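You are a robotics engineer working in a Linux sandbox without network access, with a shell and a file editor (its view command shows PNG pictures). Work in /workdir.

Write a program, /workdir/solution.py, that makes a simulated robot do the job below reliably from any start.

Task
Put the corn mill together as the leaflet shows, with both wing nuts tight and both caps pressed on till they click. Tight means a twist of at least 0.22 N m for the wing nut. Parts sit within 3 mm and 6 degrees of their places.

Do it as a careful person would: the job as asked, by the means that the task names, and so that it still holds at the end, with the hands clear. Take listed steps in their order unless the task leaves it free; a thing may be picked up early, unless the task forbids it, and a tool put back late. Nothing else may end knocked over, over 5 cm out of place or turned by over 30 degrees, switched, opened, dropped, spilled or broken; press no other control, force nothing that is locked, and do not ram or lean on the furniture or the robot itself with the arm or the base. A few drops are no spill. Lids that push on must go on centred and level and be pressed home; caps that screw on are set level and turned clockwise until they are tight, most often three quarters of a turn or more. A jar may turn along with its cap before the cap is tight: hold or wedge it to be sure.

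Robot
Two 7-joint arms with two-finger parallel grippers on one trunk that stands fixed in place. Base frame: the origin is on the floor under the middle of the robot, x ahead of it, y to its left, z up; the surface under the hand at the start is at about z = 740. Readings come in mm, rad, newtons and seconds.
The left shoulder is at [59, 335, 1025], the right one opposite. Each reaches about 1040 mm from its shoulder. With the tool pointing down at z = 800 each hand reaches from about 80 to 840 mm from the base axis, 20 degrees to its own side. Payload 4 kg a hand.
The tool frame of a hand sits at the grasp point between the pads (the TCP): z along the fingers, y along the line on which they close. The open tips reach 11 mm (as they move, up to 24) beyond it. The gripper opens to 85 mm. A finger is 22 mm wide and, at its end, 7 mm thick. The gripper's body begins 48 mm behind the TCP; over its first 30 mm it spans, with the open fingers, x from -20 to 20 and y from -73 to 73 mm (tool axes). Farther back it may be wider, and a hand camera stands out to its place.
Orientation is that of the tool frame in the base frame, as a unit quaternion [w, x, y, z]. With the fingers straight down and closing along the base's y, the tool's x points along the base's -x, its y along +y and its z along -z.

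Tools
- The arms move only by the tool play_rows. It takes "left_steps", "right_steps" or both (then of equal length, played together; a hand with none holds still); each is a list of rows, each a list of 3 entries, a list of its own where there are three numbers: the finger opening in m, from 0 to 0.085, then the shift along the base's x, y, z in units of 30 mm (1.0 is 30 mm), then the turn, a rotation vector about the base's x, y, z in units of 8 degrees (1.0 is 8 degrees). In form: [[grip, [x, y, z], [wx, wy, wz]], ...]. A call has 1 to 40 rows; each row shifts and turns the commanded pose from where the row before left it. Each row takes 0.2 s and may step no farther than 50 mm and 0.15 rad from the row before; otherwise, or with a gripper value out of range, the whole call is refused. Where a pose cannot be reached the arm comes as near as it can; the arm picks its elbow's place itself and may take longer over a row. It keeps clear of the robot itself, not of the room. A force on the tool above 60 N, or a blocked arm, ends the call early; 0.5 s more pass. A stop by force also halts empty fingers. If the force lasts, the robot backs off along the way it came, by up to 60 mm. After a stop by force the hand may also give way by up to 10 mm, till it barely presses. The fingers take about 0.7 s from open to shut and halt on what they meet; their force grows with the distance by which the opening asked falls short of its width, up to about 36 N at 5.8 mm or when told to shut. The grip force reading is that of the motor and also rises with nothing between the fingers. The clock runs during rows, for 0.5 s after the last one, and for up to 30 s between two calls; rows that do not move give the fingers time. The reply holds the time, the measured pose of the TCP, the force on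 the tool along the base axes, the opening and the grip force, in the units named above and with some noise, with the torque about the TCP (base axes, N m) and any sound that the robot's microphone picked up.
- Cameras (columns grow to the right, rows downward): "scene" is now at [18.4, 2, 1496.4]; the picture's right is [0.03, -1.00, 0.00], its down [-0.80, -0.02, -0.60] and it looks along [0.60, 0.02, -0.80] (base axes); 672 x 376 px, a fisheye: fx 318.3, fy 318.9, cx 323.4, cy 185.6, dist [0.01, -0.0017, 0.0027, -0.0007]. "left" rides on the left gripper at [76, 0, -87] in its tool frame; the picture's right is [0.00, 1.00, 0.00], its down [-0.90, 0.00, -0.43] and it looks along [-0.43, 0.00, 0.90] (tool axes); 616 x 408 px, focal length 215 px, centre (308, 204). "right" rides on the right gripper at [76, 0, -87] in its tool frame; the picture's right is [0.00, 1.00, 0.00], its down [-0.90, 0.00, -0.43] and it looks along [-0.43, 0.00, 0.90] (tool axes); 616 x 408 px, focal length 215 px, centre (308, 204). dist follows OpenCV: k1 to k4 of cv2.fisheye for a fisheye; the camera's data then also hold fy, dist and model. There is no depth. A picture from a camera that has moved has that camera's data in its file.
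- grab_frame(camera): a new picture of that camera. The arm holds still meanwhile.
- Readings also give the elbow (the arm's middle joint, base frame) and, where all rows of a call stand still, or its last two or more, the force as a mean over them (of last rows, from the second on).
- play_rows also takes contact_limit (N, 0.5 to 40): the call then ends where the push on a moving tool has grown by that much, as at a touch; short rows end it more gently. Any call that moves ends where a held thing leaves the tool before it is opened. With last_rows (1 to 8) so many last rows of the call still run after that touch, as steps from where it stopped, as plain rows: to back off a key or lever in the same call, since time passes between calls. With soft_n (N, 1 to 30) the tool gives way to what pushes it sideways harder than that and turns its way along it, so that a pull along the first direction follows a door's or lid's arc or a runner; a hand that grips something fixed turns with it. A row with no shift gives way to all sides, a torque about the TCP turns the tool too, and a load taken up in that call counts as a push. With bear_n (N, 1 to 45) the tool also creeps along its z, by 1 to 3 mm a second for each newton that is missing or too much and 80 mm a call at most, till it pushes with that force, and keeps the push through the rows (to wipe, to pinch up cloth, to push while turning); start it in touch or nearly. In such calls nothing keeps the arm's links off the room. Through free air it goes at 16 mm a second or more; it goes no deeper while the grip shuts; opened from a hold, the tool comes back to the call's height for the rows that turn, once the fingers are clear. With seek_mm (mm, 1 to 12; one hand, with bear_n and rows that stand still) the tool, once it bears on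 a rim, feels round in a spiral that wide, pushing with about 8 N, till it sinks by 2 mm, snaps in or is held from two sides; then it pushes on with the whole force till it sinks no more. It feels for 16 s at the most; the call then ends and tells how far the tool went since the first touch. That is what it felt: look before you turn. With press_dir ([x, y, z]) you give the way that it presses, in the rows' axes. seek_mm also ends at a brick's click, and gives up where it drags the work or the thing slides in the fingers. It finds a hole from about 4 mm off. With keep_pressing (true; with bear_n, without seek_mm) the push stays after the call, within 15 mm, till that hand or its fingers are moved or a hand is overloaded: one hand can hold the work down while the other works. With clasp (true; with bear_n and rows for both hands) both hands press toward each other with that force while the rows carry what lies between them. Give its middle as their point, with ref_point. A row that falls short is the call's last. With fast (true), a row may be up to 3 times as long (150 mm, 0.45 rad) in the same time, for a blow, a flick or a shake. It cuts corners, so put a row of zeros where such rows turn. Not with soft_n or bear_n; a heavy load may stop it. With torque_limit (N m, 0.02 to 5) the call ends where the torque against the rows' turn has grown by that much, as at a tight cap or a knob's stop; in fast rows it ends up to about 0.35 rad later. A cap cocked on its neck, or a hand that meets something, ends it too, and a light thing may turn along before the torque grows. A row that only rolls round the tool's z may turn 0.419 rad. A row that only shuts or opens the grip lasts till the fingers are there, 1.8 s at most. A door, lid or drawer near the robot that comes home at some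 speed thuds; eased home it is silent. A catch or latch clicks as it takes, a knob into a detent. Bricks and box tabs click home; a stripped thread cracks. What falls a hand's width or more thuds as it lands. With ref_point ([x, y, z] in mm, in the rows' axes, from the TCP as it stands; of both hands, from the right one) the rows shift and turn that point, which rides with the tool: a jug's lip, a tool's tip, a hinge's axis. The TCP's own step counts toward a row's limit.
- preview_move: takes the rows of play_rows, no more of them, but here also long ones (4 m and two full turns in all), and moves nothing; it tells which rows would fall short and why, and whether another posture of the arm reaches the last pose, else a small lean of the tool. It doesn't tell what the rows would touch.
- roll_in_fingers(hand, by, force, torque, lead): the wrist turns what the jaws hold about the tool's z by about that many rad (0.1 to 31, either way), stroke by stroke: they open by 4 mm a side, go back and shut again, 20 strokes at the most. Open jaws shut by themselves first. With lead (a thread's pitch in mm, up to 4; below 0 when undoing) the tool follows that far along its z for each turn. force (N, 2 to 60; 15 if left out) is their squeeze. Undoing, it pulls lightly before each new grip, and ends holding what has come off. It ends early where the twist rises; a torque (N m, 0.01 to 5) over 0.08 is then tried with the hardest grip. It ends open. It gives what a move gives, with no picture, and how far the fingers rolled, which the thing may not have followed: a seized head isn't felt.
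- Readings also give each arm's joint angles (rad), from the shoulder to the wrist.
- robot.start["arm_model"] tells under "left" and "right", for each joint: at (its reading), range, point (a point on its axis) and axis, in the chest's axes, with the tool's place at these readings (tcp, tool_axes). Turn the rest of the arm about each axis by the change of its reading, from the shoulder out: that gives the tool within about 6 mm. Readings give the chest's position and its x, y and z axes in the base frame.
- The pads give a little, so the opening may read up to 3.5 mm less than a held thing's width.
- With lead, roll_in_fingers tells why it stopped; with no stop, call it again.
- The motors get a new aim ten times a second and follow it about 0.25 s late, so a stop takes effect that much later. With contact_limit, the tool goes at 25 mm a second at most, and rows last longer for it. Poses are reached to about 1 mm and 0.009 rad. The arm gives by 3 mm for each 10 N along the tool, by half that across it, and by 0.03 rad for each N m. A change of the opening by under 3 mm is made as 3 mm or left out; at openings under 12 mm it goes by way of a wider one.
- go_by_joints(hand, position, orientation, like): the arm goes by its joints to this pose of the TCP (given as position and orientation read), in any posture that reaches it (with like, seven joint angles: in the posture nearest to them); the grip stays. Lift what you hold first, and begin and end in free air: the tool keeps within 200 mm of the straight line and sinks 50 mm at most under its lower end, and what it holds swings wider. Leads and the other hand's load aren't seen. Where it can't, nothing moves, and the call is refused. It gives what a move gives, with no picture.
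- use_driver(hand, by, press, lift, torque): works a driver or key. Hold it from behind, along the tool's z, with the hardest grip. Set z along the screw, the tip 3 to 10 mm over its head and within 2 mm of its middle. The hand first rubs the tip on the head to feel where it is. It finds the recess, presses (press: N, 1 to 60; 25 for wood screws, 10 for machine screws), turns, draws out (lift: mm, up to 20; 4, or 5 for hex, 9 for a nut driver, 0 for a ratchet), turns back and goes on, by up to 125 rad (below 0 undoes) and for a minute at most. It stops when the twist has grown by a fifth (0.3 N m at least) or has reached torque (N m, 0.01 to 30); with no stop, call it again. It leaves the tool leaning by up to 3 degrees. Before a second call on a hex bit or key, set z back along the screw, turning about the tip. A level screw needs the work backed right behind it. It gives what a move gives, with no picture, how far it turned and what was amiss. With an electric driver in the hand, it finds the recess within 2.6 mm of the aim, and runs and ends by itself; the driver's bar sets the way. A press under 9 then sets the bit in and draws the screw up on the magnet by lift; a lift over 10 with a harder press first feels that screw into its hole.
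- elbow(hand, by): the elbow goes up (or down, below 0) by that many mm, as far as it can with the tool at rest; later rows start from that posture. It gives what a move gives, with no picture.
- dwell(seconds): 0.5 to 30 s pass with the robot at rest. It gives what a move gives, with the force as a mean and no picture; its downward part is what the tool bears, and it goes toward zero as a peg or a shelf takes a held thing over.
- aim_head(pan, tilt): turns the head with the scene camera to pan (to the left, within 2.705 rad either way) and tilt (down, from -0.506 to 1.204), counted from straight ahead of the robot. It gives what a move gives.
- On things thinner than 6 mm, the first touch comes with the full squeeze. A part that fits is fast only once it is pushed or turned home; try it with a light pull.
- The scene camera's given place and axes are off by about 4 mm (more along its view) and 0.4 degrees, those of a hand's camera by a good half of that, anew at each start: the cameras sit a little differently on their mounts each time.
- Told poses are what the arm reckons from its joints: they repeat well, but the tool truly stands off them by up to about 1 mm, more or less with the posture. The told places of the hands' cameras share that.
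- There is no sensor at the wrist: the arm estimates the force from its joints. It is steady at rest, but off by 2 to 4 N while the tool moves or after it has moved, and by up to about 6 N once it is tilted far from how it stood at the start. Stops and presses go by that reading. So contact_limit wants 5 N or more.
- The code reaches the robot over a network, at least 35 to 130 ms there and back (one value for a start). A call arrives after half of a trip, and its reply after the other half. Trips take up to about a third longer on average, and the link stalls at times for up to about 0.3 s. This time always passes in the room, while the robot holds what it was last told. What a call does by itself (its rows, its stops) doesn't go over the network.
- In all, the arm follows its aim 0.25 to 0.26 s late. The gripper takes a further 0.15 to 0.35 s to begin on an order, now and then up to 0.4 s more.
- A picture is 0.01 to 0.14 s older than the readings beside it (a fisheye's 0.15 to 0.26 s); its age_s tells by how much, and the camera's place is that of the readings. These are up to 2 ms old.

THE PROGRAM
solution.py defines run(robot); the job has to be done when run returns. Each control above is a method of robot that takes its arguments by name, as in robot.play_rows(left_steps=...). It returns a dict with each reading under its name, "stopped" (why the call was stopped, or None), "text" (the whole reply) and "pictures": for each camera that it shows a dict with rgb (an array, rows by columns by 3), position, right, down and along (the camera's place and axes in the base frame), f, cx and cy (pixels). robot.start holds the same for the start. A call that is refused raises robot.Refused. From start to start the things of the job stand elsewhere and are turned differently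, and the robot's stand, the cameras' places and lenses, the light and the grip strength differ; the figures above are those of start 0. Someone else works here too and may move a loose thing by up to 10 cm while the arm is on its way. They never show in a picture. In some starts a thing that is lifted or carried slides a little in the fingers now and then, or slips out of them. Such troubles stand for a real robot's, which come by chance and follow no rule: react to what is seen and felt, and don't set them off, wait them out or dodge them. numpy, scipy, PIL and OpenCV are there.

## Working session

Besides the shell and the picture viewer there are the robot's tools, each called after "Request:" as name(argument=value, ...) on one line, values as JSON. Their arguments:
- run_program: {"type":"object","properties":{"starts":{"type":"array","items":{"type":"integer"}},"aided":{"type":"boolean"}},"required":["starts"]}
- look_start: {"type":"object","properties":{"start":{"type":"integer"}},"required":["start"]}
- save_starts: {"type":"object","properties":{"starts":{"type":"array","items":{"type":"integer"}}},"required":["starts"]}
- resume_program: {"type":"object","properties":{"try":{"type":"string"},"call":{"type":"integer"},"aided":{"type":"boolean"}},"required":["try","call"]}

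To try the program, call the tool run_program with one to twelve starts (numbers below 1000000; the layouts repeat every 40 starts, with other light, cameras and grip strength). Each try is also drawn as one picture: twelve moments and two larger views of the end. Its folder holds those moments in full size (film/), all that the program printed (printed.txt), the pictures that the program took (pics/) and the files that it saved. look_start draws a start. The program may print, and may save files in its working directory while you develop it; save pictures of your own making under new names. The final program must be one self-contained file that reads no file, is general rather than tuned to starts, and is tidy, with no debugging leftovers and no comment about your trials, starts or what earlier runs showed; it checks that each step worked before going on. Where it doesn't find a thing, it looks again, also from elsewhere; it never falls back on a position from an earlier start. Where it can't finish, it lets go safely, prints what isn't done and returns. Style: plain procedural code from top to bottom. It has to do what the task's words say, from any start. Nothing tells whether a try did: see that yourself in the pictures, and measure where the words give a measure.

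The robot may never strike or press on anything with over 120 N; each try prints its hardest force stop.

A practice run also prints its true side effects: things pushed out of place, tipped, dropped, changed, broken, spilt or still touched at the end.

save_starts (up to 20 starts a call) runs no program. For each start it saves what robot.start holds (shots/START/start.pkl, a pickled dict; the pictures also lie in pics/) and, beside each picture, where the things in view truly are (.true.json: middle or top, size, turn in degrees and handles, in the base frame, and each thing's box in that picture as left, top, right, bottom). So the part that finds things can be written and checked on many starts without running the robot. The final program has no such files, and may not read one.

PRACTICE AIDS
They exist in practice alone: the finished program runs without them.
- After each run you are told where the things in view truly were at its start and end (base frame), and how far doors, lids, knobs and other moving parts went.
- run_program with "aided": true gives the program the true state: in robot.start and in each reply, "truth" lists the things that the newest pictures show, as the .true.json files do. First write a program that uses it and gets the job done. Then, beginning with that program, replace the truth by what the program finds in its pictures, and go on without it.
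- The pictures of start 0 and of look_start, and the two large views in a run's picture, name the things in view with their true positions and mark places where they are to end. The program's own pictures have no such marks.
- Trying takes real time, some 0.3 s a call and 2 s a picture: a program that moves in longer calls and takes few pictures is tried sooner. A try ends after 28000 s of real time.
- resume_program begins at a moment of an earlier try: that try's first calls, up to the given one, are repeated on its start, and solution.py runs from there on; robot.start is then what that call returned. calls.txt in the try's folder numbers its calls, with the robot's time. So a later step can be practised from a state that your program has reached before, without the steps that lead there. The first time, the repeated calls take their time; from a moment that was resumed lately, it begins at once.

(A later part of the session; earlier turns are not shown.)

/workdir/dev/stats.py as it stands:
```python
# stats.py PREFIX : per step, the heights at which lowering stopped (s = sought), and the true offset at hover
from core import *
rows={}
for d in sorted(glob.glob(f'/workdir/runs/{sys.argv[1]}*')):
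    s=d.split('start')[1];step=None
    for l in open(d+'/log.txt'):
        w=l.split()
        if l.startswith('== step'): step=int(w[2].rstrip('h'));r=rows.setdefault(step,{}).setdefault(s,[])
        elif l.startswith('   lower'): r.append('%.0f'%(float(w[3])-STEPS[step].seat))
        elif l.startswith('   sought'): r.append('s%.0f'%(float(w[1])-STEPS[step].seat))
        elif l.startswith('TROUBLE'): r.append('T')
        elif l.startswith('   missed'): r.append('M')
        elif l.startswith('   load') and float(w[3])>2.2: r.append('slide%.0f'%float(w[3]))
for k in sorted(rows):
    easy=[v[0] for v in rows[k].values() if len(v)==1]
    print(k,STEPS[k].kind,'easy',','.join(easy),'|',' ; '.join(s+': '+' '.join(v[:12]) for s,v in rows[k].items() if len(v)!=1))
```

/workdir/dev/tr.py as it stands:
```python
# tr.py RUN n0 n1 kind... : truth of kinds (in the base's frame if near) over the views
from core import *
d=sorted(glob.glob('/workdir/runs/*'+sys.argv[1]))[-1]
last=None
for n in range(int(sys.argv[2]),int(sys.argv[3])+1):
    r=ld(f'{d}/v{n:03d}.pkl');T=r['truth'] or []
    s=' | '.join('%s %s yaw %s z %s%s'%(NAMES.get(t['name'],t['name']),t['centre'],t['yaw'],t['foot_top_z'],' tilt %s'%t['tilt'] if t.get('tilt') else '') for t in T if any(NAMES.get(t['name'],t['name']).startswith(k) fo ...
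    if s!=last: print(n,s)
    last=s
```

Request:
run_program(starts=[5,6,19,16], aided=true)

```text
start 5: the program ran to its end; ended at 1217 s after 619 calls; force stops 0; side effects: none; picture: runs/023_start5/film.png
truly, at the start (base frame, mm): corn mill base middle [584.0, 99.0, 832.0], turned -90.0 degrees; masa pan middle [602.0, 503.0, 768.0], turned 44.0 degrees; furrowed bed stone middle [633.0, 287.0, 769.0], turned -9.0 degrees; bronze bush middle [477.0, 204.0, 760.0], turned -139.0 degrees; bronze bush middle [474.0, 134.0, 760.0], turned -90.0 degrees; steel spindle middle [634.0, -71.0, 822.0], turned -90.0 degrees; runner stone middle [411.0, 454.0, 769.0], turned 127.0 degrees; feed worm middle [474.0, 79.0, 765.0], turned -90.0 degrees; corn hopper middle [464.0, 289.0, 780.0], turned -90.0 degrees; spacer tube middle [634.0, -131.0, 811.0], turned -90.0 degrees; spacer tube middle [634.0, -186.0, 811.0], turned -90.0 degrees; bridge bar middle [414.0, 79.0, 762.0], turned -90.0 degrees; washer middle [414.0, -101.0, 758.0], turned -90.0 degrees; washer middle [414.0, -151.0, 758.0], turned -90.0 degrees; crank arm middle [493.0, -319.0, 788.0], turned -4.0 degrees; wooden crank grip middle [528.0, -269.0, 772.0], turned -107.0 degrees
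truly, at the end (base frame, mm): corn mill base middle [584.0, 99.0, 832.0], turned -90.0 degrees; masa pan middle [585.0, 100.0, 784.0], turned 46.0 degrees; furrowed bed stone middle [584.0, 99.0, 793.0], turned 3.0 degrees; bronze bush middle [583.0, 99.0, 896.0], turned 1.0 degrees; runner stone middle [584.0, 100.0, 817.0], turned -89.0 degrees; feed worm middle [584.0, 99.0, 852.0], turned 16.0 degrees; corn hopper middle [584.0, 100.0, 852.0], turned -91.0 degrees; spacer tube middle [584.0, 197.0, 827.0], turned -90.0 degrees; spacer tube middle [583.0, 0.0, 827.0], turned -91.0 degrees; bridge bar middle [584.0, 98.0, 893.0], turned -90.0 degrees; crank arm middle [584.0, 81.0, 948.0], turned -90.0 degrees; wooden crank grip middle [584.0, 9.0, 953.0], turned -100.0 degrees; wing nut middle [584.0, 197.0, 909.0], turned 169.0 degrees; wing nut middle [584.0, 1.0, 909.0], turned -105.0 degrees; black spindle cap middle [583.0, 99.0, 941.0], turned 72.0 degrees
END

start 6: the program ran to its end; ended at 1366 s after 684 calls; force stops 0; side effects: none; picture: runs/023_start6/film.png
truly, at the start (base frame, mm): corn mill base middle [496.0, 91.0, 832.0], turned -88.0 degrees; masa pan middle [493.0, 460.0, 768.0], turned 173.0 degrees; furrowed bed stone middle [554.0, 294.0, 769.0], turned 81.0 degrees; bronze bush middle [389.0, 54.0, 761.0], turned -177.0 degrees; bronze bush middle [452.0, 242.0, 760.0], turned 25.0 degrees; steel spindle middle [553.0, -76.0, 822.0], turned -88.0 degrees; runner stone middle [284.0, 399.0, 769.0], turned 179.0 degrees; feed worm middle [411.0, 260.0, 765.0], turned 88.0 degrees; corn hopper middle [293.0, 249.0, 780.0], turned 100.0 degrees; spacer tube middle [555.0, -136.0, 811.0], turned -88.0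 degrees; spacer tube middle [558.0, -191.0, 811.0], turned -88.0 degrees; bridge bar middle [327.0, 64.0, 762.0], turned -88.0 degrees; washer middle [334.0, -116.0, 758.0], turned -88.0 degrees; washer middle [336.0, -166.0, 758.0], turned -88.0 degrees; crank arm middle [476.0, -163.0, 788.0], turned -88.0 degrees; wooden crank grip middle [402.0, -227.0, 772.0], turned 56.0 degrees
truly, at the end (base frame, mm): corn mill base middle [496.0, 91.0, 832.0], turned -88.0 degrees; masa pan middle [495.0, 92.0, 784.0], turned 155.0 degrees; furrowed bed stone middle [495.0, 92.0, 793.0], turned 94.0 degrees; bronze bush middle [495.0, 91.0, 896.0], turned 32.0 degrees; steel spindle middle [495.0, 91.0, 870.0], turned -87.0 degrees; runner stone middle [495.0, 91.0, 817.0], turned 3.0 degrees; feed worm middle [495.0, 91.0, 852.0], turned 34.0 degrees; corn hopper middle [495.0, 91.0, 852.0], turned 93.0 degrees; spacer tube middle [491.0, 190.0, 827.0], turned -100.0 degrees; spacer tube middle [500.0, -6.0, 827.0], turned -90.0 degrees; bridge bar middle [496.0, 91.0, 893.0], turned -87.0 degrees; crank arm middle [497.0, 73.0, 948.0], turned -84.0 degrees; wooden crank grip middle [505.0, 2.0, 953.0], turned 72.0 degrees; wing nut middle [491.0, 189.0, 909.0], turned -40.0 degrees; black spindle cap middle [495.0, 91.0, 941.0], turned -78.0 degrees; blue grip cap middle [265.0, 13.0, 747.0], turned -44.0 degrees
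Trying again: the blue cap is not on its seat.
Trying again: no hand can bring the blue cap to its place.
Trying again: no hand can bring the blue cap to its place.
 the {thing['kind']} to its place")
<run_path>.Trouble: no hand can bring the blue cap to its place

start 19: the program ran to its end; ended at 2113 s after 877 calls; force stops 0; side effects: none; picture: runs/023_start19/film.png
truly, at the start (base frame, mm): corn mill base middle [740.0, 79.0, 832.0], turned 78.0 degrees; masa pan middle [740.0, 459.0, 768.0], turned 136.0 degrees; furrowed bed stone middle [739.0, 273.0, 769.0], turned -94.0 degrees; bronze bush middle [600.0, 164.0, 760.0], turned 134.0 degrees; bronze bush middle [581.0, 121.0, 760.0], turned -94.0 degrees; steel spindle middle [727.0, -94.0, 822.0], turned -94.0 degrees; runner stone middle [556.0, 471.0, 769.0], turned -108.0 degrees; feed worm middle [577.0, 66.0, 765.0], turned -94.0 degrees; corn hopper middle [509.0, 282.0, 780.0], turned -12.0 degrees; spacer tube middle [723.0, -154.0, 811.0], turned -94.0 degrees; spacer tube middle [719.0, -209.0, 811.0], turned -94.0 degrees; bridge bar middle [517.0, 70.0, 762.0], turned -94.0 degrees; washer middle [505.0, -109.0, 758.0], turned -94.0 degrees; washer middle [502.0, -159.0, 758.0], turned -94.0 degrees; crank arm middle [641.0, -171.0, 788.0], turned -94.0 degrees; wooden crank grip middle [461.0, -312.0, 772.0], turned -128.0 degrees
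truly, at the end (base frame, mm): corn mill base middle [740.0, 79.0, 832.0], turned 78.0 degrees; masa pan middle [741.0, 79.0, 784.0], turned 145.0 degrees; furrowed bed stone middle [740.0, 79.0, 793.0], turned -105.0 degrees; bronze bush middle [740.0, 79.0, 896.0], turned -147.0 degrees; runner stone middle [740.0, 80.0, 817.0], turned -91.0 degrees; corn hopper middle [740.0, 80.0, 852.0], turned -80.0 degrees; spacer tube middle [720.0, -17.0, 827.0], turned 78.0 degrees; spacer tube middle [760.0, 175.0, 827.0], turned -131.0 degrees; bridge bar middle [740.0, 79.0, 893.0], turned -102.0 degrees; crank arm middle [737.0, 61.0, 947.0], turned -100.0 degrees; wooden crank grip middle [724.0, -11.0, 953.0], turned 112.0 degrees; wing nut middle [760.0, 175.0, 909.0], turned 179.0 degrees; wing nut middle [720.0, -17.0, 909.0], turned 50.0 degrees; black spindle cap middle [741.0, 78.0, 941.0], turned 32.0 degrees; blue grip cap middle [725.0, -11.0, 984.0], turned 45.0 degrees
Trying again: the tube slipped out of the fingers.
Trying again: the wing nut slipped out of the fingers.
Trying again: the crank slipped out of the fingers.
Trying again: the grip is not on its seat.
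END

start 16: the program ran to its end; ended at 963 s after 337 calls; force stops 0; side effects: mill worm is still touched; picture: runs/023_start16/film.png
truly, at the start (base frame, mm): corn mill base middle [580.0, 97.0, 832.0], turned -88.0 degrees; masa pan middle [597.0, 484.0, 768.0], turned 80.0 degrees; furrowed bed stone middle [631.0, 315.0, 769.0], turned -174.0 degrees; bronze bush middle [468.0, 178.0, 760.0], turned -88.0 degrees; bronze bush middle [469.0, 128.0, 760.0], turned -88.0 degrees; steel spindle middle [635.0, -72.0, 822.0], turned -88.0 degrees; runner stone middle [422.0, 495.0, 769.0], turned 149.0 degrees; feed worm middle [471.0, 73.0, 765.0], turned -88.0 degrees; corn hopper middle [454.0, 283.0, 780.0], turned -88.0 degrees; spacer tube middle [637.0, -132.0, 811.0], turned -88.0 degrees; spacer tube middle [639.0, -187.0, 811.0], turned -88.0 degrees; bridge bar middle [411.0, 72.0, 762.0], turned -88.0 degrees; washer middle [416.0, -108.0, 758.0], turned -88.0 degrees; washer middle [418.0, -158.0, 758.0], turned -88.0 degrees; crank arm middle [558.0, -157.0, 788.0], turned -88.0 degrees; wooden crank grip middle [588.0, -265.0, 772.0], turned -169.0 degrees
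truly, at the end (base frame, mm): corn mill base middle [580.0, 98.0, 832.0], turned -88.0 degrees; masa pan middle [580.0, 98.0, 784.0], turned 97.0 degrees; furrowed bed stone middle [579.0, 98.0, 793.0], turned -178.0 degrees; bronze bush middle [469.0, 129.0, 760.0], turned -88.0 degrees; steel spindle middle [573.0, 103.0, 870.0], turned -144.0 degrees; runner stone middle [577.0, 100.0, 817.0], turned 126.0 degrees; feed worm middle [587.0, 99.0, 973.0], turned -146.0 degrees; corn hopper middle [454.0, 284.0, 780.0], turned -88.0 degrees; spacer tube middle [637.0, -131.0, 811.0], turned -88.0 degrees; spacer tube middle [638.0, -186.0, 811.0], turned -88.0 degrees; bridge bar middle [410.0, 72.0, 762.0], turned -88.0 degrees; washer middle [416.0, -108.0, 758.0], turned -88.0 degrees; washer middle [417.0, -158.0, 758.0], turned -88.0 degrees; crank arm middle [557.0, -156.0, 788.0], turned -88.0 degrees; wooden crank grip middle [588.0, -264.0, 772.0], turned -169.0 degrees; wing nut middle [413.0, -287.0, 760.0], turned 106.0 degrees
Trying again: the worm does not go down.
Trying again: the worm does not go down.
Trying again: the worm does not go down.
   raise Trouble(f'the {step.kind} does not go down')
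<run_path>.Trouble: the worm does not go down
```

```bash
cd /workdir/dev; export OMP_NUM_THREADS=1; python3 stats.py 023; W=210 ./st 023_start16 3 30; W=210 ./st 023_start16 4 60; python3 tr.py 023_start16 30 60 spindle runner
```

```text
0 pan easy 1,1,0,1 | 
1 bed stone easy  | 16: 7 7 ; 19: 8 8 ; 5: 9 9 ; 6: 8 8
2 bush easy 0,2,0,-1 | 
3 spindle easy 0,-0,-0 | 19: slide3 -0
4 runner stone easy 0,1,-0,0 | 
5 worm easy -0,-0 | 16: 29 29 s28 28 s28 27 slide3 s27 27 27 s26 27 ; 6: 91 -1
6 hopper easy -0,-1 | 6: slide4 -1 slide4
7 tube easy -1,-0 | 19: T 1
8 tube easy 0,0 | 19: slide3 -1
9 bridge easy -0,-0 | 5: 22 22 s22 -0
10 bush easy 0,-0 | 19: 37 36 s11 11 s9 10 s8 -1
11 washer easy 4,5 | 6: 16 16 s4
12 washer easy 4,5,5 | 
13 wing nut easy -1,1 | 19: M slide2 -0
14 wing nut easy 0 | 19: T -0 ; 6: M -0
15 crank easy 0,-0 | 19: T -0
16 black cap easy 2,2 | 19: slide4 1 slide2
17 grip easy -3 | 19: -4 T slide4 -4 ; 6: slide2 -2
18 blue cap easy -2,-2 | 6: -5 T M T T T
== step 3 spindle call 91 t 177.9
   plan spindle 2.411 (right 6.9 90 10 0 26.9) <580.9 97.9 798.0 yaw -88.1>
   sight spindle [35] 1.13 [0.45] <634.7 -70.9 750.0 yaw 3.9> [-0.17 0.38 0. ]
      askew spindle 1.189 1.208 0.4767 <634.7 -70.5 750.5 yaw 4.6 tilt 0.1>
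   sight spindle [35, 36] 1.19 [0.46 0.5 ] <634.8 -70.7 750.0 yaw 5.4> [0.15 0.23 0. ]
   gripped spindle 37 6.7 moved [-0.63 0.72 -0. ] held [ 23.06 0.08 136.97] 0.57
== step 3h spindle call 101 t 197.4
   load 38 slide -1 gain 0 
   measured base 38 [-1.05 -0.15 0. ] <579.4 97.5 750.0 yaw -88.3> 0.72
   measured bush 38 [-0.14 -0.04 0. ] <-0.1 0.2 50.0 yaw 104.9> 0.71
   lower 48 -> 48.2 [0.99 0.68]
   load 39 slide -1 gain 0 
   measured base 40 [ 0.38 -0.17 0. ] <579.8 97.4 750.0 yaw -88.3> 0.72
   measured bush 40 [ 0.04 -0.11 0. ] <-0.0 0.3 50.0 yaw 104.9> 0.71
   measured spindle 40 [-0.78 0.1 -0. ] <-0.2 0.1 48.0 yaw 0.6 tilt 0.3> 0.55
   home 40 1.356
== step 4 runner stone call 111 t 218.1
   plan runner stone 7.097 (left 55 285 30 0 75) <579.8 97.4 798.0 yaw 92.3>
   sight runner stone [41] 1.14 [0.74] <421.6 496.7 750.0 yaw 149.7> [0.55 0.39 0. ]
      askew runner stone 1.072 1.075 0.5344 <421.9 496.3 750.0 yaw 148.4 tilt 0.6>
   sight runner stone [41, 42] 1.07 [0.74 0.65] <421.8 496.7 750.0 yaw 150.5> [0.25 0.02 0. ]
   gripped runner stone 43 54.5 moved [0.34 0.09 0. ] held [21.36 -0.3 43.55] 0.54
== step 4h runner stone call 121 t 237.5
   load 46 slide -1 gain 0 
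   measured base 46 [0.28 0.73 0. ] <580.1 98.1 750.0 yaw -88.3> 0.71
   lean [44, 45, 46] [-0.31 0.61] 0.2878 0.2707
    #130 259.1 l cont=9 [577.7 96.9 846.8] yaw 17.7 F [-0.2 0.4 -1.5] Tz -0.04 gap 53.9 | STOP18: force
   lower 48 -> 48.4 [ 0.91 -0.34]
   load 47 slide -1 gain 0 
   true [-0.91 0.34] -0.6516
   measured base 48 [ 0.16 -0.35 0. ] <580.3 97.7 750.0 yaw -88.4> 0.72
   lean [48] [ 8.12 -8.24] 0.2527 -0.08446
   measured runner stone 48 [-1.11 0.28 0. ] <-0.3 -1.1 48.0 yaw -179.2> 0.54
   home 48 0.8725
30 spindle [635.0, -72.0, 822.0] yaw -88.0 z [750.0, 894.0] | runner stone [422.0, 495.0, 769.0] yaw 149.0 z [750.0, 788.0]
37 spindle [635.0, -72.0, 822.0] yaw -85.0 z [750.0, 894.0] | runner stone [422.0, 495.0, 769.0] yaw 149.0 z [750.0, 788.0]
38 spindle [580.0, 97.0, 912.0] yaw -178.0 z [840.0, 984.0] | runner stone [422.0, 495.0, 769.0] yaw 149.0 z [750.0, 788.0]
39 spindle [580.0, 98.0, 870.0] yaw -178.0 z [798.0, 942.0] | runner stone [422.0, 495.0, 769.0] yaw 149.0 z [750.0, 788.0]
40 spindle [580.0, 97.0, 870.0] yaw -178.0 z [798.0, 942.0] | runner stone [422.0, 495.0, 769.0] yaw 149.0 z [750.0, 788.0]
44 spindle [580.0, 97.0, 870.0] yaw -178.0 z [798.0, 942.0] | runner stone [551.0, 183.0, 1041.0] yaw 92.0 z [1019.0, 1063.0] tilt 2
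45 spindle [580.0, 97.0, 870.0] yaw -178.0 z [798.0, 942.0] | runner stone [606.0, 11.0, 1040.0] yaw 92.0 z [1018.0, 1062.0] tilt 3
46 spindle [580.0, 97.0, 870.0] yaw -178.0 z [798.0, 942.0] | runner stone [578.0, 97.0, 981.0] yaw 92.0 z [959.0, 1002.0] tilt 3
47 spindle [579.0, 97.0, 870.0] yaw -178.0 z [798.0, 942.0] tilt 1 | runner stone [579.0, 97.0, 817.0] yaw 92.0 z [798.0, 836.0]
48 spindle [576.0, 98.0, 870.0] yaw -178.0 z [798.0, 942.0] tilt 3 | runner stone [578.0, 97.0, 817.0] yaw 92.0 z [798.0, 836.0]
55 spindle [568.0, 104.0, 870.0] yaw -176.0 z [798.0, 942.0] tilt 12 | runner stone [575.0, 100.0, 818.0] yaw 93.0 z [796.0, 839.0] tilt 2
56 spindle [570.0, 104.0, 870.0] yaw -174.0 z [798.0, 942.0] tilt 11 | runner stone [576.0, 100.0, 817.0] yaw 96.0 z [798.0, 836.0]
57 spindle [571.0, 103.0, 870.0] yaw -172.0 z [797.0, 942.0] tilt 10 | runner stone [576.0, 100.0, 817.0] yaw 98.0 z [798.0, 836.0]
58 spindle [572.0, 102.0, 870.0] yaw -170.0 z [797.0, 942.0] tilt 8 | runner stone [576.0, 99.0, 817.0] yaw 100.0 z [798.0, 836.0]
```

```bash
cd /workdir/dev; export OMP_NUM_THREADS=1; W=170 ./st 023_start16 5 24; grep -h "   lean" ../runs/023*/log.txt | tr '\n' ';' ; python3 vw.py 023_start16 47 48 52 53
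```

```text
== step 5 worm call 138 t 268.3
   plan worm 7.058 (left 22 211.7 -20 0 42) <580.3 97.7 838.0 yaw -73.4>
   sight worm [49] 1.04 [0.73] <470.3 74.8 750.0> [-0.3 0.42 0. ]
      askew worm 1.038 1.042 1.901 <470.8 74.4 751.8 yaw -0.0 tilt 0.4>
   sight worm [49, 50] 1.04 [0.72 0.73] <470.4 74.6 750.0> [ 0.1 -0.22 0. ]
   gripped worm 51 22.3 moved [-0.05 0.05 0. ] held [-9.32 -0.39 32.26] 0.49
== step 5h worm call 147 t 288.2
   load 54 slide 1 gain 0 
   measured base 54 [0.24 0.14 0. ] <580.5 97.9 750.0 yaw -88.4> 0.56
   lean [52, 53, 54] [-7.99 1.79] 0.125 -0.1003
    #155 303.6 l cont=9 [580.1 98.5 900.3] yaw 138.3 F [ 2.4 -1.3 0.6] Tz -0.02 gap 22.3 | STOP31: force
   lower 88 -> 116.8 [ 1.75 -0.77]
    #156 305 l cont=9 [580.2 98.6 900.2] yaw 138.2 F [ 1.7 -0.2 1.7] Tz 0.01 gap 22.3 | STOP4: force
   lower 88 -> 116.7 [ 1.65 -0.45]
   load 55 slide 1 gain 0 
    #158 322.3 l bear=10 seek=4 [579.6 99.1 899.3] yaw 139.3 F [1.4 0.7 6.7] Tz -0.07 gap 22.3 | went: [-0.3, 0.5, -0.6]
   sought 115.8 [0.79 0.23]
    #159 323.6 l cont=9 [580.6 98.6 899.4] yaw 137.7 F [1.8 0.2 0.5] Tz 0.01 gap 22.3 | STOP4: force
   lower 88 -> 115.9 [ 2.31 -0.74]
   load 56 slide 1 gain 0 
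    #161 340.9 l bear=10 seek=4 [581.6 100. 899. ] yaw 139.2 F [-0.3 -0.8 7.4] Tz 0.02 gap 22 | went: [0.9, 1.4, -0.4]
   sought 115.5 [3.11 0.8 ]
    #162 342.2 l cont=9 [581.3 99.5 898.7] yaw 138.2 F [ 0.4 -0.2 -0.2] Tz -0.05 gap 22.3 | STOP3: force
   lower 88 -> 115.2 [2.79 0.37]
   lean [44, 45, 46] [-0.31 0.61] 0.2878 0.2707;   lean [48] [ 8.12 -8.24] 0.2527 -0.08446;   lean [52, 53, 54] [-7.99 1.79] 0.125 -0.1003;   lean [58, 59, 60] [ 12.06 -11.75] 0.01185 -0.09596;   lean [69, 70, 71] [-12.44 12.52] 0.06049 -0.1448;   lean [75, 76, 77] [-7.75 6.97] 0.09403 -0.06559;   lean [86, 87, 88] [-12.25 9.18] 0.0733 -0.03835;   lean [92, 93, 94] [-10.89 8.84] 0.1303 -0.09313;   lean [103, 104, 105] [-12.42 5.18] 0.08528 -0.06932;   lean [109, 110, 111] [-12.29 5.98] 0.06908 -0.07602;   lean [49, 50, 51] [ 0.27 -0.43] 0.314 0.3151;   lean [53] [-0.02 11.81] -0.02402 -0.3064;   lean [57, 58, 59] [-0.05 -0.08] 0.2112 0.2118;   lean [61] [ 0.04 -0.22] 0.5071 0.4951;   lean [121, 122, 123] [ 0.03 -0.09] 0.4025 0.3752;   lean [125] [-1.29 -0.26] 0.5601 0.5657;   lean [129, 130, 131] [12.03 -4.06] 0.3244 0.2084;   lean [135, 136, 137] [-2.18 -1.71] 0.2698 0.08366;   lean [48, 49, 50] [-0.58 0.21] 0.3877 0.3577;   lean [52] [-12.3 6.2] 0.3567 -0.0775;   lean [56, 57, 58] [-0.76 0.25] 0.3161 0.2676;   lean [60] [-4.6 1.87] 0.4651 0.235;   lean [82, 83, 84] [0.03 3.72] 0.2549 -0.08371;   lean [87] [0.15 1.8 ] 0.434 0.3238;   lean [91, 92, 93] [0.02 1.89] 0.3763 0.2181;   lean [44, 45, 46] [ 0.59 -0.06] 0.3127 0.2965;   lean [48] [-10.97 10.09] 0.2065 -0.09529;   lean [52, 53, 54] [-0.03 -0.39] 0.2988 0.2973;   lean [56] [-3.71 1.95] 0.5471 0.1032;   lean [78, 79, 80] [-0.14 -0.25] 0.2941 0.284;   lean [82] [-0.76 0.95] 0.4323 0.3861;   lean [86, 87, 88] [-0.36 -0.18] 0.353 0.3612;
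```

View /tmp/m.png

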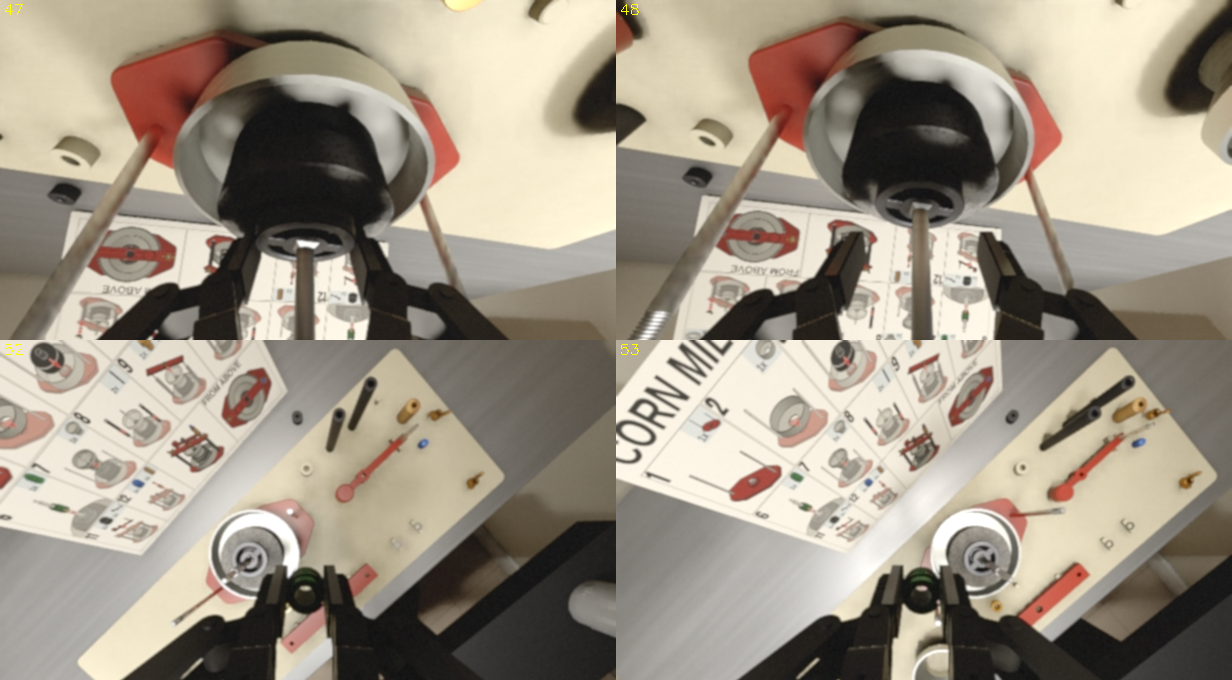

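```bash
cd /workdir/dev; export OMP_NUM_THREADS=1; W=170 ./st 023_start6 17 40 | grep -v askew; W=170 ./st 023_start6 18 42 | grep -v askew; python3 tr.py 023_start6 168 182 crank blue grip | cut -c1-230
```

```text
== step 17 grip call 600 t 1214
   plan grip 3.063 (right 24 92.41 -10 0 44) <497.5 1.7 932.0 yaw 2.5>
   sight grip [166] 1.11 [0.8] <401.0 -227.9 750.0> [-0.71 -0.53 0. ]
   sight grip [166, 167] 1.02 [0.79 0.68] <401.3 -227.8 750.0> [0.34 0.08 0. ]
   gripped grip 168 23.7 moved [ 0.18 -0.5 -0. ] held [-7.76 -0.33 44.02] 0.35
== step 17h grip call 609 t 1229
   load 170 slide 2.5 gain 0.04 
   measured base 170 [-0.46 -0.35 0. ] <495.1 90.5 750.0 yaw -87.6> 0.71
   measured crank 170 [0.48 1.25 0.98] <-1.6 0.3 160.2 yaw -0.7 tilt 0.6> 0.49
   lower 182 -> 180.1 [ 0.25 -0.75]
   load 171 slide 0.5 gain 0 
   measured base 172 [0.27 0.28 0. ] <495.4 90.7 750.0 yaw -87.5> 0.64
   measured crank 172 [-0.39 -0.75 -0.35] <-1.4 0.3 160.2 yaw 14.7 tilt 0.3> 0.34
   measured grip 172 [-0.46 -0.55 -0. ] <86.3 22.6 181.6 yaw 14.7 tilt 0.3> 0.35
   home 172 0.0937
   measured base 173 [-0.11 0.51 0. ] <495.3 91.3 750.0 yaw -87.6> 0.66
   measured crank 173 [ 0.99 -0.47 -0.31] <-1.1 0.7 160.2 yaw -2.7 tilt 0.6> 0.28
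   measured grip 173 [ 2.38 -0.8 0.02] <90.2 -2.0 181.3 yaw -2.7 tilt 0.6> 0.65
   home 173 0.9531
== step 18 blue cap call 622 t 1249
   plan blue cap 4.018 (right 14.4 77.41 -10 0 34.4) <495.0 2.1 976.0 yaw 2.4>
   sight blue cap [174] 1.12 [0.82] <448.9 -304.1 750.0> [0.21 0.16 0. ]
   sight blue cap [174, 175] 1.15 [0.81 0.86] <449.0 -304.2 750.0> [ 0.09 -0.14 0. ]
   gripped blue cap 176 14.8 moved [ 0.36 -0.23 -0. ] held [-5.01 -0.05 27.96] 0.23
== step 18h blue cap call 631 t 1262
   load 178 slide -1 gain 0 
   measured base 178 [-0.04 -0.65 0. ] <495.2 90.6 750.0 yaw -87.5> 0.66
   measured crank 178 [0.2 0.96 0.82] <-1.4 0.3 160.2 yaw -12.4 tilt 0.5> 0.26
   lower 226 -> 220.6 [-0.02 -0.31]
   load 179 slide -1.5 gain 0.01 
    #639 1274 r  [479.4 3.4 999. ] yaw 80.0 F [-0.9 -0.4 -1.7] Tz 0.15 gap 26.6 | heard: thud
   measured base 180 [ 0.02 -0.36 0. ] <495.2 90.2 750.0 yaw -87.8> 0.73
   measured crank 180 [-1.9 -0.65 -0.3 ] <-1.1 0.6 160.0 yaw 2.6 tilt 0.9> 0.43
   measured blue cap 180 [-0.04 0.22 -0. ] <88.4 3.6 225.7 yaw 2.6 tilt 0.9> 0.17
   home 180 0.06844
   measured base 181 [0.41 0.73 0. ] <495.6 91.0 750.0 yaw -87.8> 0.68
   measured crank 181 [-0.83 -0.41 -0.33] <-1.0 0.6 160.0 yaw 2.3 tilt 1.1> 0.3
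   measured blue cap 181 [0. 0.39 0. ] <88.3 2.8 225.4 yaw 2.3 tilt 1.1> 0.35
   home 181 0.1416
   measured base 182 [0.34 0.18 0. ] <496.0 91.1 750.0 yaw -87.7> 0.7
   measured crank 182 [ 0.42 -0.26 -0.1 ] <-0.7 0.5 159.9 yaw -13.5 tilt 1.1> 0.24
   measured blue cap 182 [ 0.17 -0.03 0. ] <86.0 -21.3 225.3 yaw -13.5 tilt 1.1> 0.18
   home 182 0.05347
TROUBLE the blue cap is not on its seat 183
   seek blue cap [479.49 3.77 750. ] [184, 185]
   seek blue cap [535.35 92.12 750. ] [186]
   seek blue cap [543.33 -97.71 750. ] [187, 188, 189]
   seek blue cap [345.52 84.14 750. ] [190, 191, 192] (0.9076 <264.8 13.4 740.0>)
   plan blue cap 5.078 (right 14.4 2.407 -10 0 34.4) <477.9 3.8 976.0 yaw 2.3>
   sight blue cap [193] 0.81 [0.59] <266.6 13.7 740.0> [1.79 0.36 0. ]
   sight blue cap [193, 194] 0.7 [0.6 0.43] <266.2 14.0 740.0> [-0.41 0.3 0. ]
   missed blue cap 18.9 [-0.23 -0.52 -0.13] 195
   plan blue cap 8.345 (right 14.4 182.4 10 0 34.4) <477.9 3.8 976.0 yaw 2.3>
   sight blue cap [196] 0.76 [0.56] <265.5 10.9 740.0> [-0.73 -3.1 0. ]
   sight blue cap [196, 197] 0.67 [0.56 0.57] <259.9 9.9 747.2 yaw 124.9 tilt 90.5> [-5.59 -1.05 7.19]
   plan blue cap inf None None
   plan blue cap inf None None
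   plan blue cap inf None None
168 crank [496.0, 75.0, 948.0] yaw -88.0 z [909.0, 987.0] tilt 1 | grip [402.0, -227.0, 772.0] yaw 55.0 z [750.0, 794.0]
169 crank [496.0, 75.0, 948.0] yaw -88.0 z [909.0, 987.0] tilt 1 | grip [424.0, -17.0, 1088.0] yaw 68.0 z [1066.0, 1110.0]
170 crank [496.0, 75.0, 948.0] yaw -88.0 z [909.0, 987.0] tilt 1 | grip [497.0, 2.0, 1027.0] yaw 68.0 z [1005.0, 1049.0]
171 crank [496.0, 74.0, 947.0] yaw -88.0 z [908.0, 987.0] tilt 1 | grip [498.0, 3.0, 952.0] yaw 68.0 z [930.0, 974.0] tilt 1
172 crank [496.0, 73.0, 948.0] yaw -88.0 z [910.0, 985.0] | grip [498.0, 2.0, 954.0] yaw 68.0 z [932.0, 976.0]
179 crank [497.0, 72.0, 947.0] yaw -87.0 z [908.0, 987.0] tilt 1 | grip [500.0, 1.0, 952.0] yaw 68.0 z [930.0, 974.0] tilt 1
180 crank [497.0, 73.0, 948.0] yaw -84.0 z [910.0, 986.0] | grip [505.0, 2.0, 953.0] yaw 72.0 z [931.0, 976.0]
```

```bash
cd /workdir/dev && ls && wc -l src/* && cat src/10_*
```

```text
ba.py
bias.py
build.py
core.py
dbg.py
dims.py
ed.py
kin.py
lg
lib0.py
meas.py
mont.py
slid.py
src
src_021
st
stats.py
t1.py
t10.py
t11.py
t2.py
t3.py
t4.py
t5.py
t6.py
t7.py
t8.py
t9.py
t_main.py
t_small.py
t_survey.py
t_x.py
things1.pkl
tr.py
tune.py
vw.py
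zc.py
  289 src/10_parts.py
  216 src/20_fit.py
  275 src/30_find.py
  305 src/40_arm.py
   91 src/50_survey.py
  358 src/60_pick.py
  322 src/70_fit_on.py
  171 src/80_fasten.py
  101 src/90_job.py
 2128 total
"""Puts the corn mill together in the leaflet's order.

Every part has a small solid model. The models' edges are fitted to the pictures
of the hand cameras to find a part, to see how it sits in the fingers and to see
that it is home. Lengths are mm, angles degrees, poses 4 x 4 matrices.
"""
import collections
import itertools
import pickle  # DBG
import re

import cv2
import numpy as np
from scipy.spatial.transform import Rotation

cv2.setNumThreads(1)

TABLE, MAT = 740.0, 750.0
UP = np.array([0.0, 0.0, 1.0])


# ---------------------------------------------------------------- poses

def pose(x=0.0, y=0.0, z=0.0, yaw=0.0, pitch=0.0):
    c, s = np.cos(np.radians(yaw)), np.sin(np.radians(yaw))
    cp, sp = np.cos(np.radians(pitch)), np.sin(np.radians(pitch))
    return np.array([[c * cp, -s, c * sp, x], [s * cp, c, s * sp, y],
                     [-sp, 0, cp, z], [0, 0, 0, 1.0]])


def inverse(frame):
    return np.linalg.inv(frame)


def apply(frame, points):
    return np.asarray(points) @ frame[:3, :3].T + frame[:3, 3]


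def shifted(frame, by):
    return pose(*by) @ frame


def turned(frame, rotation_vector, about):
    turn = np.eye(4)
    turn[:3, :3] = cv2.Rodrigues(np.radians(rotation_vector).astype(float))[0]
    turn[:3, 3] = about - turn[:3, :3] @ about
    return turn @ frame


def turn_between(a, b):
    return Rotation.from_matrix(b[:3, :3] @ a[:3, :3].T).as_rotvec(degrees=True)


def yaw_of(frame):
    return np.degrees(np.arctan2(-frame[0, 1], frame[1, 1]))


def heading_of(frame):
    """Like yaw_of, for a part that may be rolled about its x."""
    return np.degrees(np.arctan2(frame[1, 0], frame[0, 0]))


def roll_of(frame):
    return np.degrees(np.arctan2(frame[2, 1], frame[2, 2]))


def is_lying(frame):
    return frame[2, 2] < 0.8


def wrap(angle, period=360.0):
    return (angle + period / 2) % period - period / 2


def length(vectors):
    return np.sqrt(np.einsum('...i,...i', vectors, vectors))


def unit(vectors):
    return vectors / (length(vectors)[..., None] + 1e-9)


# ---------------------------------------------------------------- solid models

def rod(radius, z0, z1, x=0.0, top=None):
    return {'x': x, 'r': (radius, top or radius), 'z': (z0, z1)}


def slab(corners, z0, z1, top=None):
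    corners = np.array([corners, top or corners], float)
    normals = unit(np.roll(corners[0], -1, 0) - corners[0]) @ [[0, -1], [1, 0]]
    return {'corners': corners, 'normals': normals, 'offsets': (normals * corners).sum(2).T, 'z': (z0, z1)}


def oblong(long, wide, x=0.0, y=0.0):
    a, b = long / 2, wide / 2
    return [(x + a, y - b), (x + a, y + b), (x - a, y + b), (x - a, y - b)]


def block(long, wide, z0, z1, x=0.0, y=0.0):
    return slab(oblong(long, wide, x, y), z0, z1)


def wing(side):
    root, belly, tip = (oblong(long, 3.8, side * x) for long, x in ((4, 6.5), (10.4, 13.6), (6, 13.9)))
    return [slab(root, 2.2, 14.9, belly), slab(belly, 14.9, 19.8, tip)]


def hole(shape):
    return dict(shape, hole=True)


POST_X, PIN_X, WEIGHT_X = 98.0, 90.0, -48.0
OCTAGON = [(115.5, -30), (115.5, 30), (60, 61.5), (-60, 61.5),
           (-115.5, 30), (-115.5, -30), (-60, -61.5), (60, -61.5)]

# Each part from the middle of its foot; a hole cuts the shapes that come before it.
SHAPES = {
    'base': [slab(OCTAGON, 0, 15.4), rod(23, 15.4, 22), block(19.7, 19.7, 22, 31),
             rod(3.9, 15.4, 164.5, POST_X), rod(3.9, 15.4, 164.5, -POST_X)],
    'pan': [rod(76, 0, 36), hole(rod(73, 3, 37)), hole(rod(24.6, -1, 3.01))],
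    'bed stone': [rod(49.8, 0, 23.5), rod(12.8, 23.5, 38), hole(rod(7.3, 10, 39))],
    'bush': [rod(11, 12, 20), rod(6.7, 0, 12), hole(rod(5.2, -1, 21))],
    'spindle': [rod(4.9, 0, 110), block(12, 12, 20, 37.5), block(7, 7, 110, 132.5),
                rod(2.8, 132.5, 143.5)],
    'runner stone': [rod(49.9, 0, 23.5), rod(27.3, 23.5, 38), hole(rod(21.2, -1, 39)),
                     rod(13.2, 24, 38), block(44, 8, 24, 38), hole(block(12.8, 12.8, -1, 39))],
    'worm': [rod(11, 2, 26), rod(9.3, 0, 30), hole(rod(5.3, -1, 31))],
    'hopper': [rod(52, 44, 60), rod(32, 14, 44, top=51.5), rod(32, 0, 14), hole(rod(49, 44, 61)),
               hole(rod(29, 14, 44.01, top=49)), hole(rod(29, -1, 14.01))],
    'tube': [rod(8.9, 0, 122), hole(rod(4.9, -1, 123))],
    'bridge': [block(228, 32, 0, 10), hole(rod(7.3, -1, 11)),
               hole(rod(4.6, -1, 11, POST_X)), hole(rod(4.6, -1, 11, -POST_X))],
    'washer': [rod(8, 0, 1.6), hole(rod(4.3, -1, 3))],
    'wing nut': [*wing(1), *wing(-1), rod(8.2, 0, 11.8), hole(rod(4.7, -1, 12))],
    'crank': [block(148, 13.8, 15.2, 22, 26), rod(15.6, 14.5, 33.8, WEIGHT_X), rod(11, 0, 22),
              rod(3.9, 22, 66.5, PIN_X), rod(2.3, 66.5, 75, PIN_X), hole(block(7.4, 7.4, -1, 23))],
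    'black cap': [rod(10.1, 0, 15)],
    'grip': [rod(11.9, 5, 43.8), rod(8, 0, 5), hole(rod(4.2, -1, 45))],
    'blue cap': [rod(7.1, 0, 12.6)],
    'mat': [block(868, 315, TABLE - MAT, 0, y=-60)],
    'post': [rod(3.9, 110, 164.5)],
    'spindle top': [rod(4.9, 95, 110), block(7, 7, 110, 132.5), rod(2.8, 132.5, 143.5)],
}
SOLIDS = {kind: [shape for shape in SHAPES[kind] if 'hole' not in shape] for kind in SHAPES}


def shape_distance(shape, points):
    z0, z1 = shape['z']
    z = points[..., 2]
    if 'r' in shape:
        flat = np.sqrt((points[..., 0] - shape['x']) ** 2 + points[..., 1] ** 2)
        flat = flat - np.interp(z, shape['z'], shape['r'])
    else:
        share = np.clip((z - z0) / (z1 - z0), 0, 1)
        flat = np.max([points[..., 0] * a + points[..., 1] * b - low - (high - low) * share
                       for (a, b), (low, high) in zip(shape['normals'], shape['offsets'])], 0)
    return np.maximum(flat, np.maximum(z0 - z, z - z1))


def part_distance(kind, points):
    """About how far points of the part's frame are from it; below 0 inside."""
    distance = np.inf
    for shape in SHAPES[kind]:
        if 'hole' in shape:
            distance = np.maximum(distance, -shape_distance(shape, points))
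        else:
            distance = np.minimum(distance, shape_distance(shape, points))
    return distance


def contour(shape, z, spacing, most=36):
    """Points round a shape at the height z, with their outward normals."""
    if 'r' in shape:
        radius = np.interp(z, shape['z'], shape['r'])
        count = int(np.clip(2 * np.pi * radius / spacing, 12, 2 * most))
        angles = np.arange(count) * 2 * np.pi / count
        normals = np.c_[np.cos(angles), np.sin(angles)]
        points = normals * radius + [shape['x'], 0]
    else:
        points, normals = [], []
        low, high = shape['corners']
        corners = low + (high - low) * np.interp(z, shape['z'], (0, 1))
        for a, b, normal in zip(corners, np.roll(corners, -1, 0), shape['normals']):
            count = int(np.clip(length(b - a) / spacing, 4, most))
            points += [a + (b - a) * (i + 1) / (count + 1) for i in range(count)]
            normals += [normal] * count
    return np.c_[points, np.full(len(points), z)], np.c_[normals, np.zeros(len(points))]


def level_edges(kind):
    """Points and directions of the edges that are level when the part stands."""
    heights = sorted({round(z, 1) for shape in SHAPES[kind] for z in shape['z']})
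    found = []
    for shape, z in itertools.product(SHAPES[kind], heights):
        if shape['z'][0] <= z <= shape['z'][1]:
            points, normals = contour(shape, z, 1.8)
            inside = sum(part_distance(kind, points + a * normals + b * UP) < 0
                         for a in (-0.4, 0.4) for b in (-0.15, 0.15))
            found.append(np.c_[points, np.cross(UP, normals)][inside % 2 == 1])
    return np.unique(np.vstack(found).round(3), axis=0)


def upright_edges(kind, eye):
    """Corners and flanks of the part's solids, as seen from eye in its frame."""
    found = [np.zeros((0, 6))]
    for solid in SOLIDS[kind]:
        z0, z1 = solid['z']
        if z1 - z0 < 5:
            continue
        if 'r' in solid:
            middle = np.array([solid['x'], 0])
            toward = eye[:2] - middle
            spread = np.arccos(min(1.0, max(solid['r']) / (length(toward) + 1e-9)))
            angles = np.arctan2(toward[1], toward[0]) + np.array([-spread, spread])
            sides = np.c_[np.cos(angles), np.sin(angles)] if spread > 0.3 else []
            lines = [[middle + side * r for r in solid['r']] for side in sides]
        else:
            lines = zip(*solid['corners'])
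        count = int(min((z1 - z0) / 2.5, 30))
        for low, high in lines:
            a, b = np.r_[low, z0], np.r_[high, z1]
            points = np.linspace(a, b, count + 2)[1:-1]
            if abs(unit(eye - a) @ unit(b - a)) < 0.985:
                found.append(np.c_[points, np.tile(unit(b - a), (count, 1))])
    return np.vstack(found)


def hull_points(kind):
    """Points all over the part's outside, to keep the hand clear of it."""
    found = []
    for solid in SOLIDS[kind]:
        z0, z1 = solid['z']
        found += [contour(solid, z, 6)[0] for z in np.linspace(z0, z1, int((z1 - z0) / 12) + 2)]
    return np.vstack(found)


EDGES = {kind: level_edges(kind) for kind in SHAPES}
HULLS = {kind: hull_points(kind) for kind in SHAPES}
HEIGHTS = {kind: HULLS[kind][:, 2].max() for kind in SHAPES}
RADII = {kind: length(HULLS[kind][:, :2]).max() for kind in SHAPES}


def middle_of(kind, frame):
    return apply(frame, HEIGHTS[kind] / 2 * UP)


def lowest(kind, frame):
    return apply(frame, HULLS[kind])[:, 2].min()


def resting(kind, place, level, roll=0.0):
    """The pose of a part that rests on a level with its middle over place, rolled about its x."""
    frame = pose(*place[:2])
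    frame = turned(frame, [roll, 0, 0], middle_of(kind, frame))
    return shifted(frame, (level - lowest(kind, frame)) * UP)


def tip_reach(gap):
    """How far the finger tips reach beyond the TCP; they swing on 57 mm links."""
    return 24 - 57 + np.sqrt(57 ** 2 - (gap / 2 - 6) ** 2)


def hand_boxes(gap):
    """Boxes (x0, y0, z0, x1, y1, z1) round half of the hand and its camera, the finger tip first."""
    tip, inner = tip_reach(gap), gap / 2
    return np.array([
        (-11, inner, tip - 38, 11, inner + 7, tip),
        (-11, inner, tip - 45, 11, inner + 15, tip - 16),
        (-19, inner, -48, 19, inner + 32, tip - 38),
        (-19, min(inner, inner / 2 + 4), -48, 19, min(inner + 48, 73), tip - 50),
        (-20, -73, -78, 20, 73, -48),
        (-38, -73, -105, 38, 73, -78),
        (-46, -46, -250, 46, 46, -105),
        (-65, -65, -380, 65, 65, -250),
        (61, -15, -118, 99, 15, -82),
        (0, -48, -185, 75, 48, -140)])


def hand_distance(points, gap):
    """About how far points of the tool frame are from the hand."""
    folded = np.array([points[..., 0].ravel(), abs(points[..., 1]).ravel(), points[..., 2].ravel()])
    distances = [np.maximum(box[:3] - folded, folded - box[3:]).max(0) for box in hand_boxes(gap)[..., None]]
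    return np.min(distances, 0).reshape(points.shape[:-1])


def hand_depths(tool, gap):
    """The height of the lowest point of each of the hand's boxes."""
    return tool[2, 3] + (hand_boxes(gap).reshape(-1, 2, 3) * tool[2, :3]).min(1).sum(1)
```

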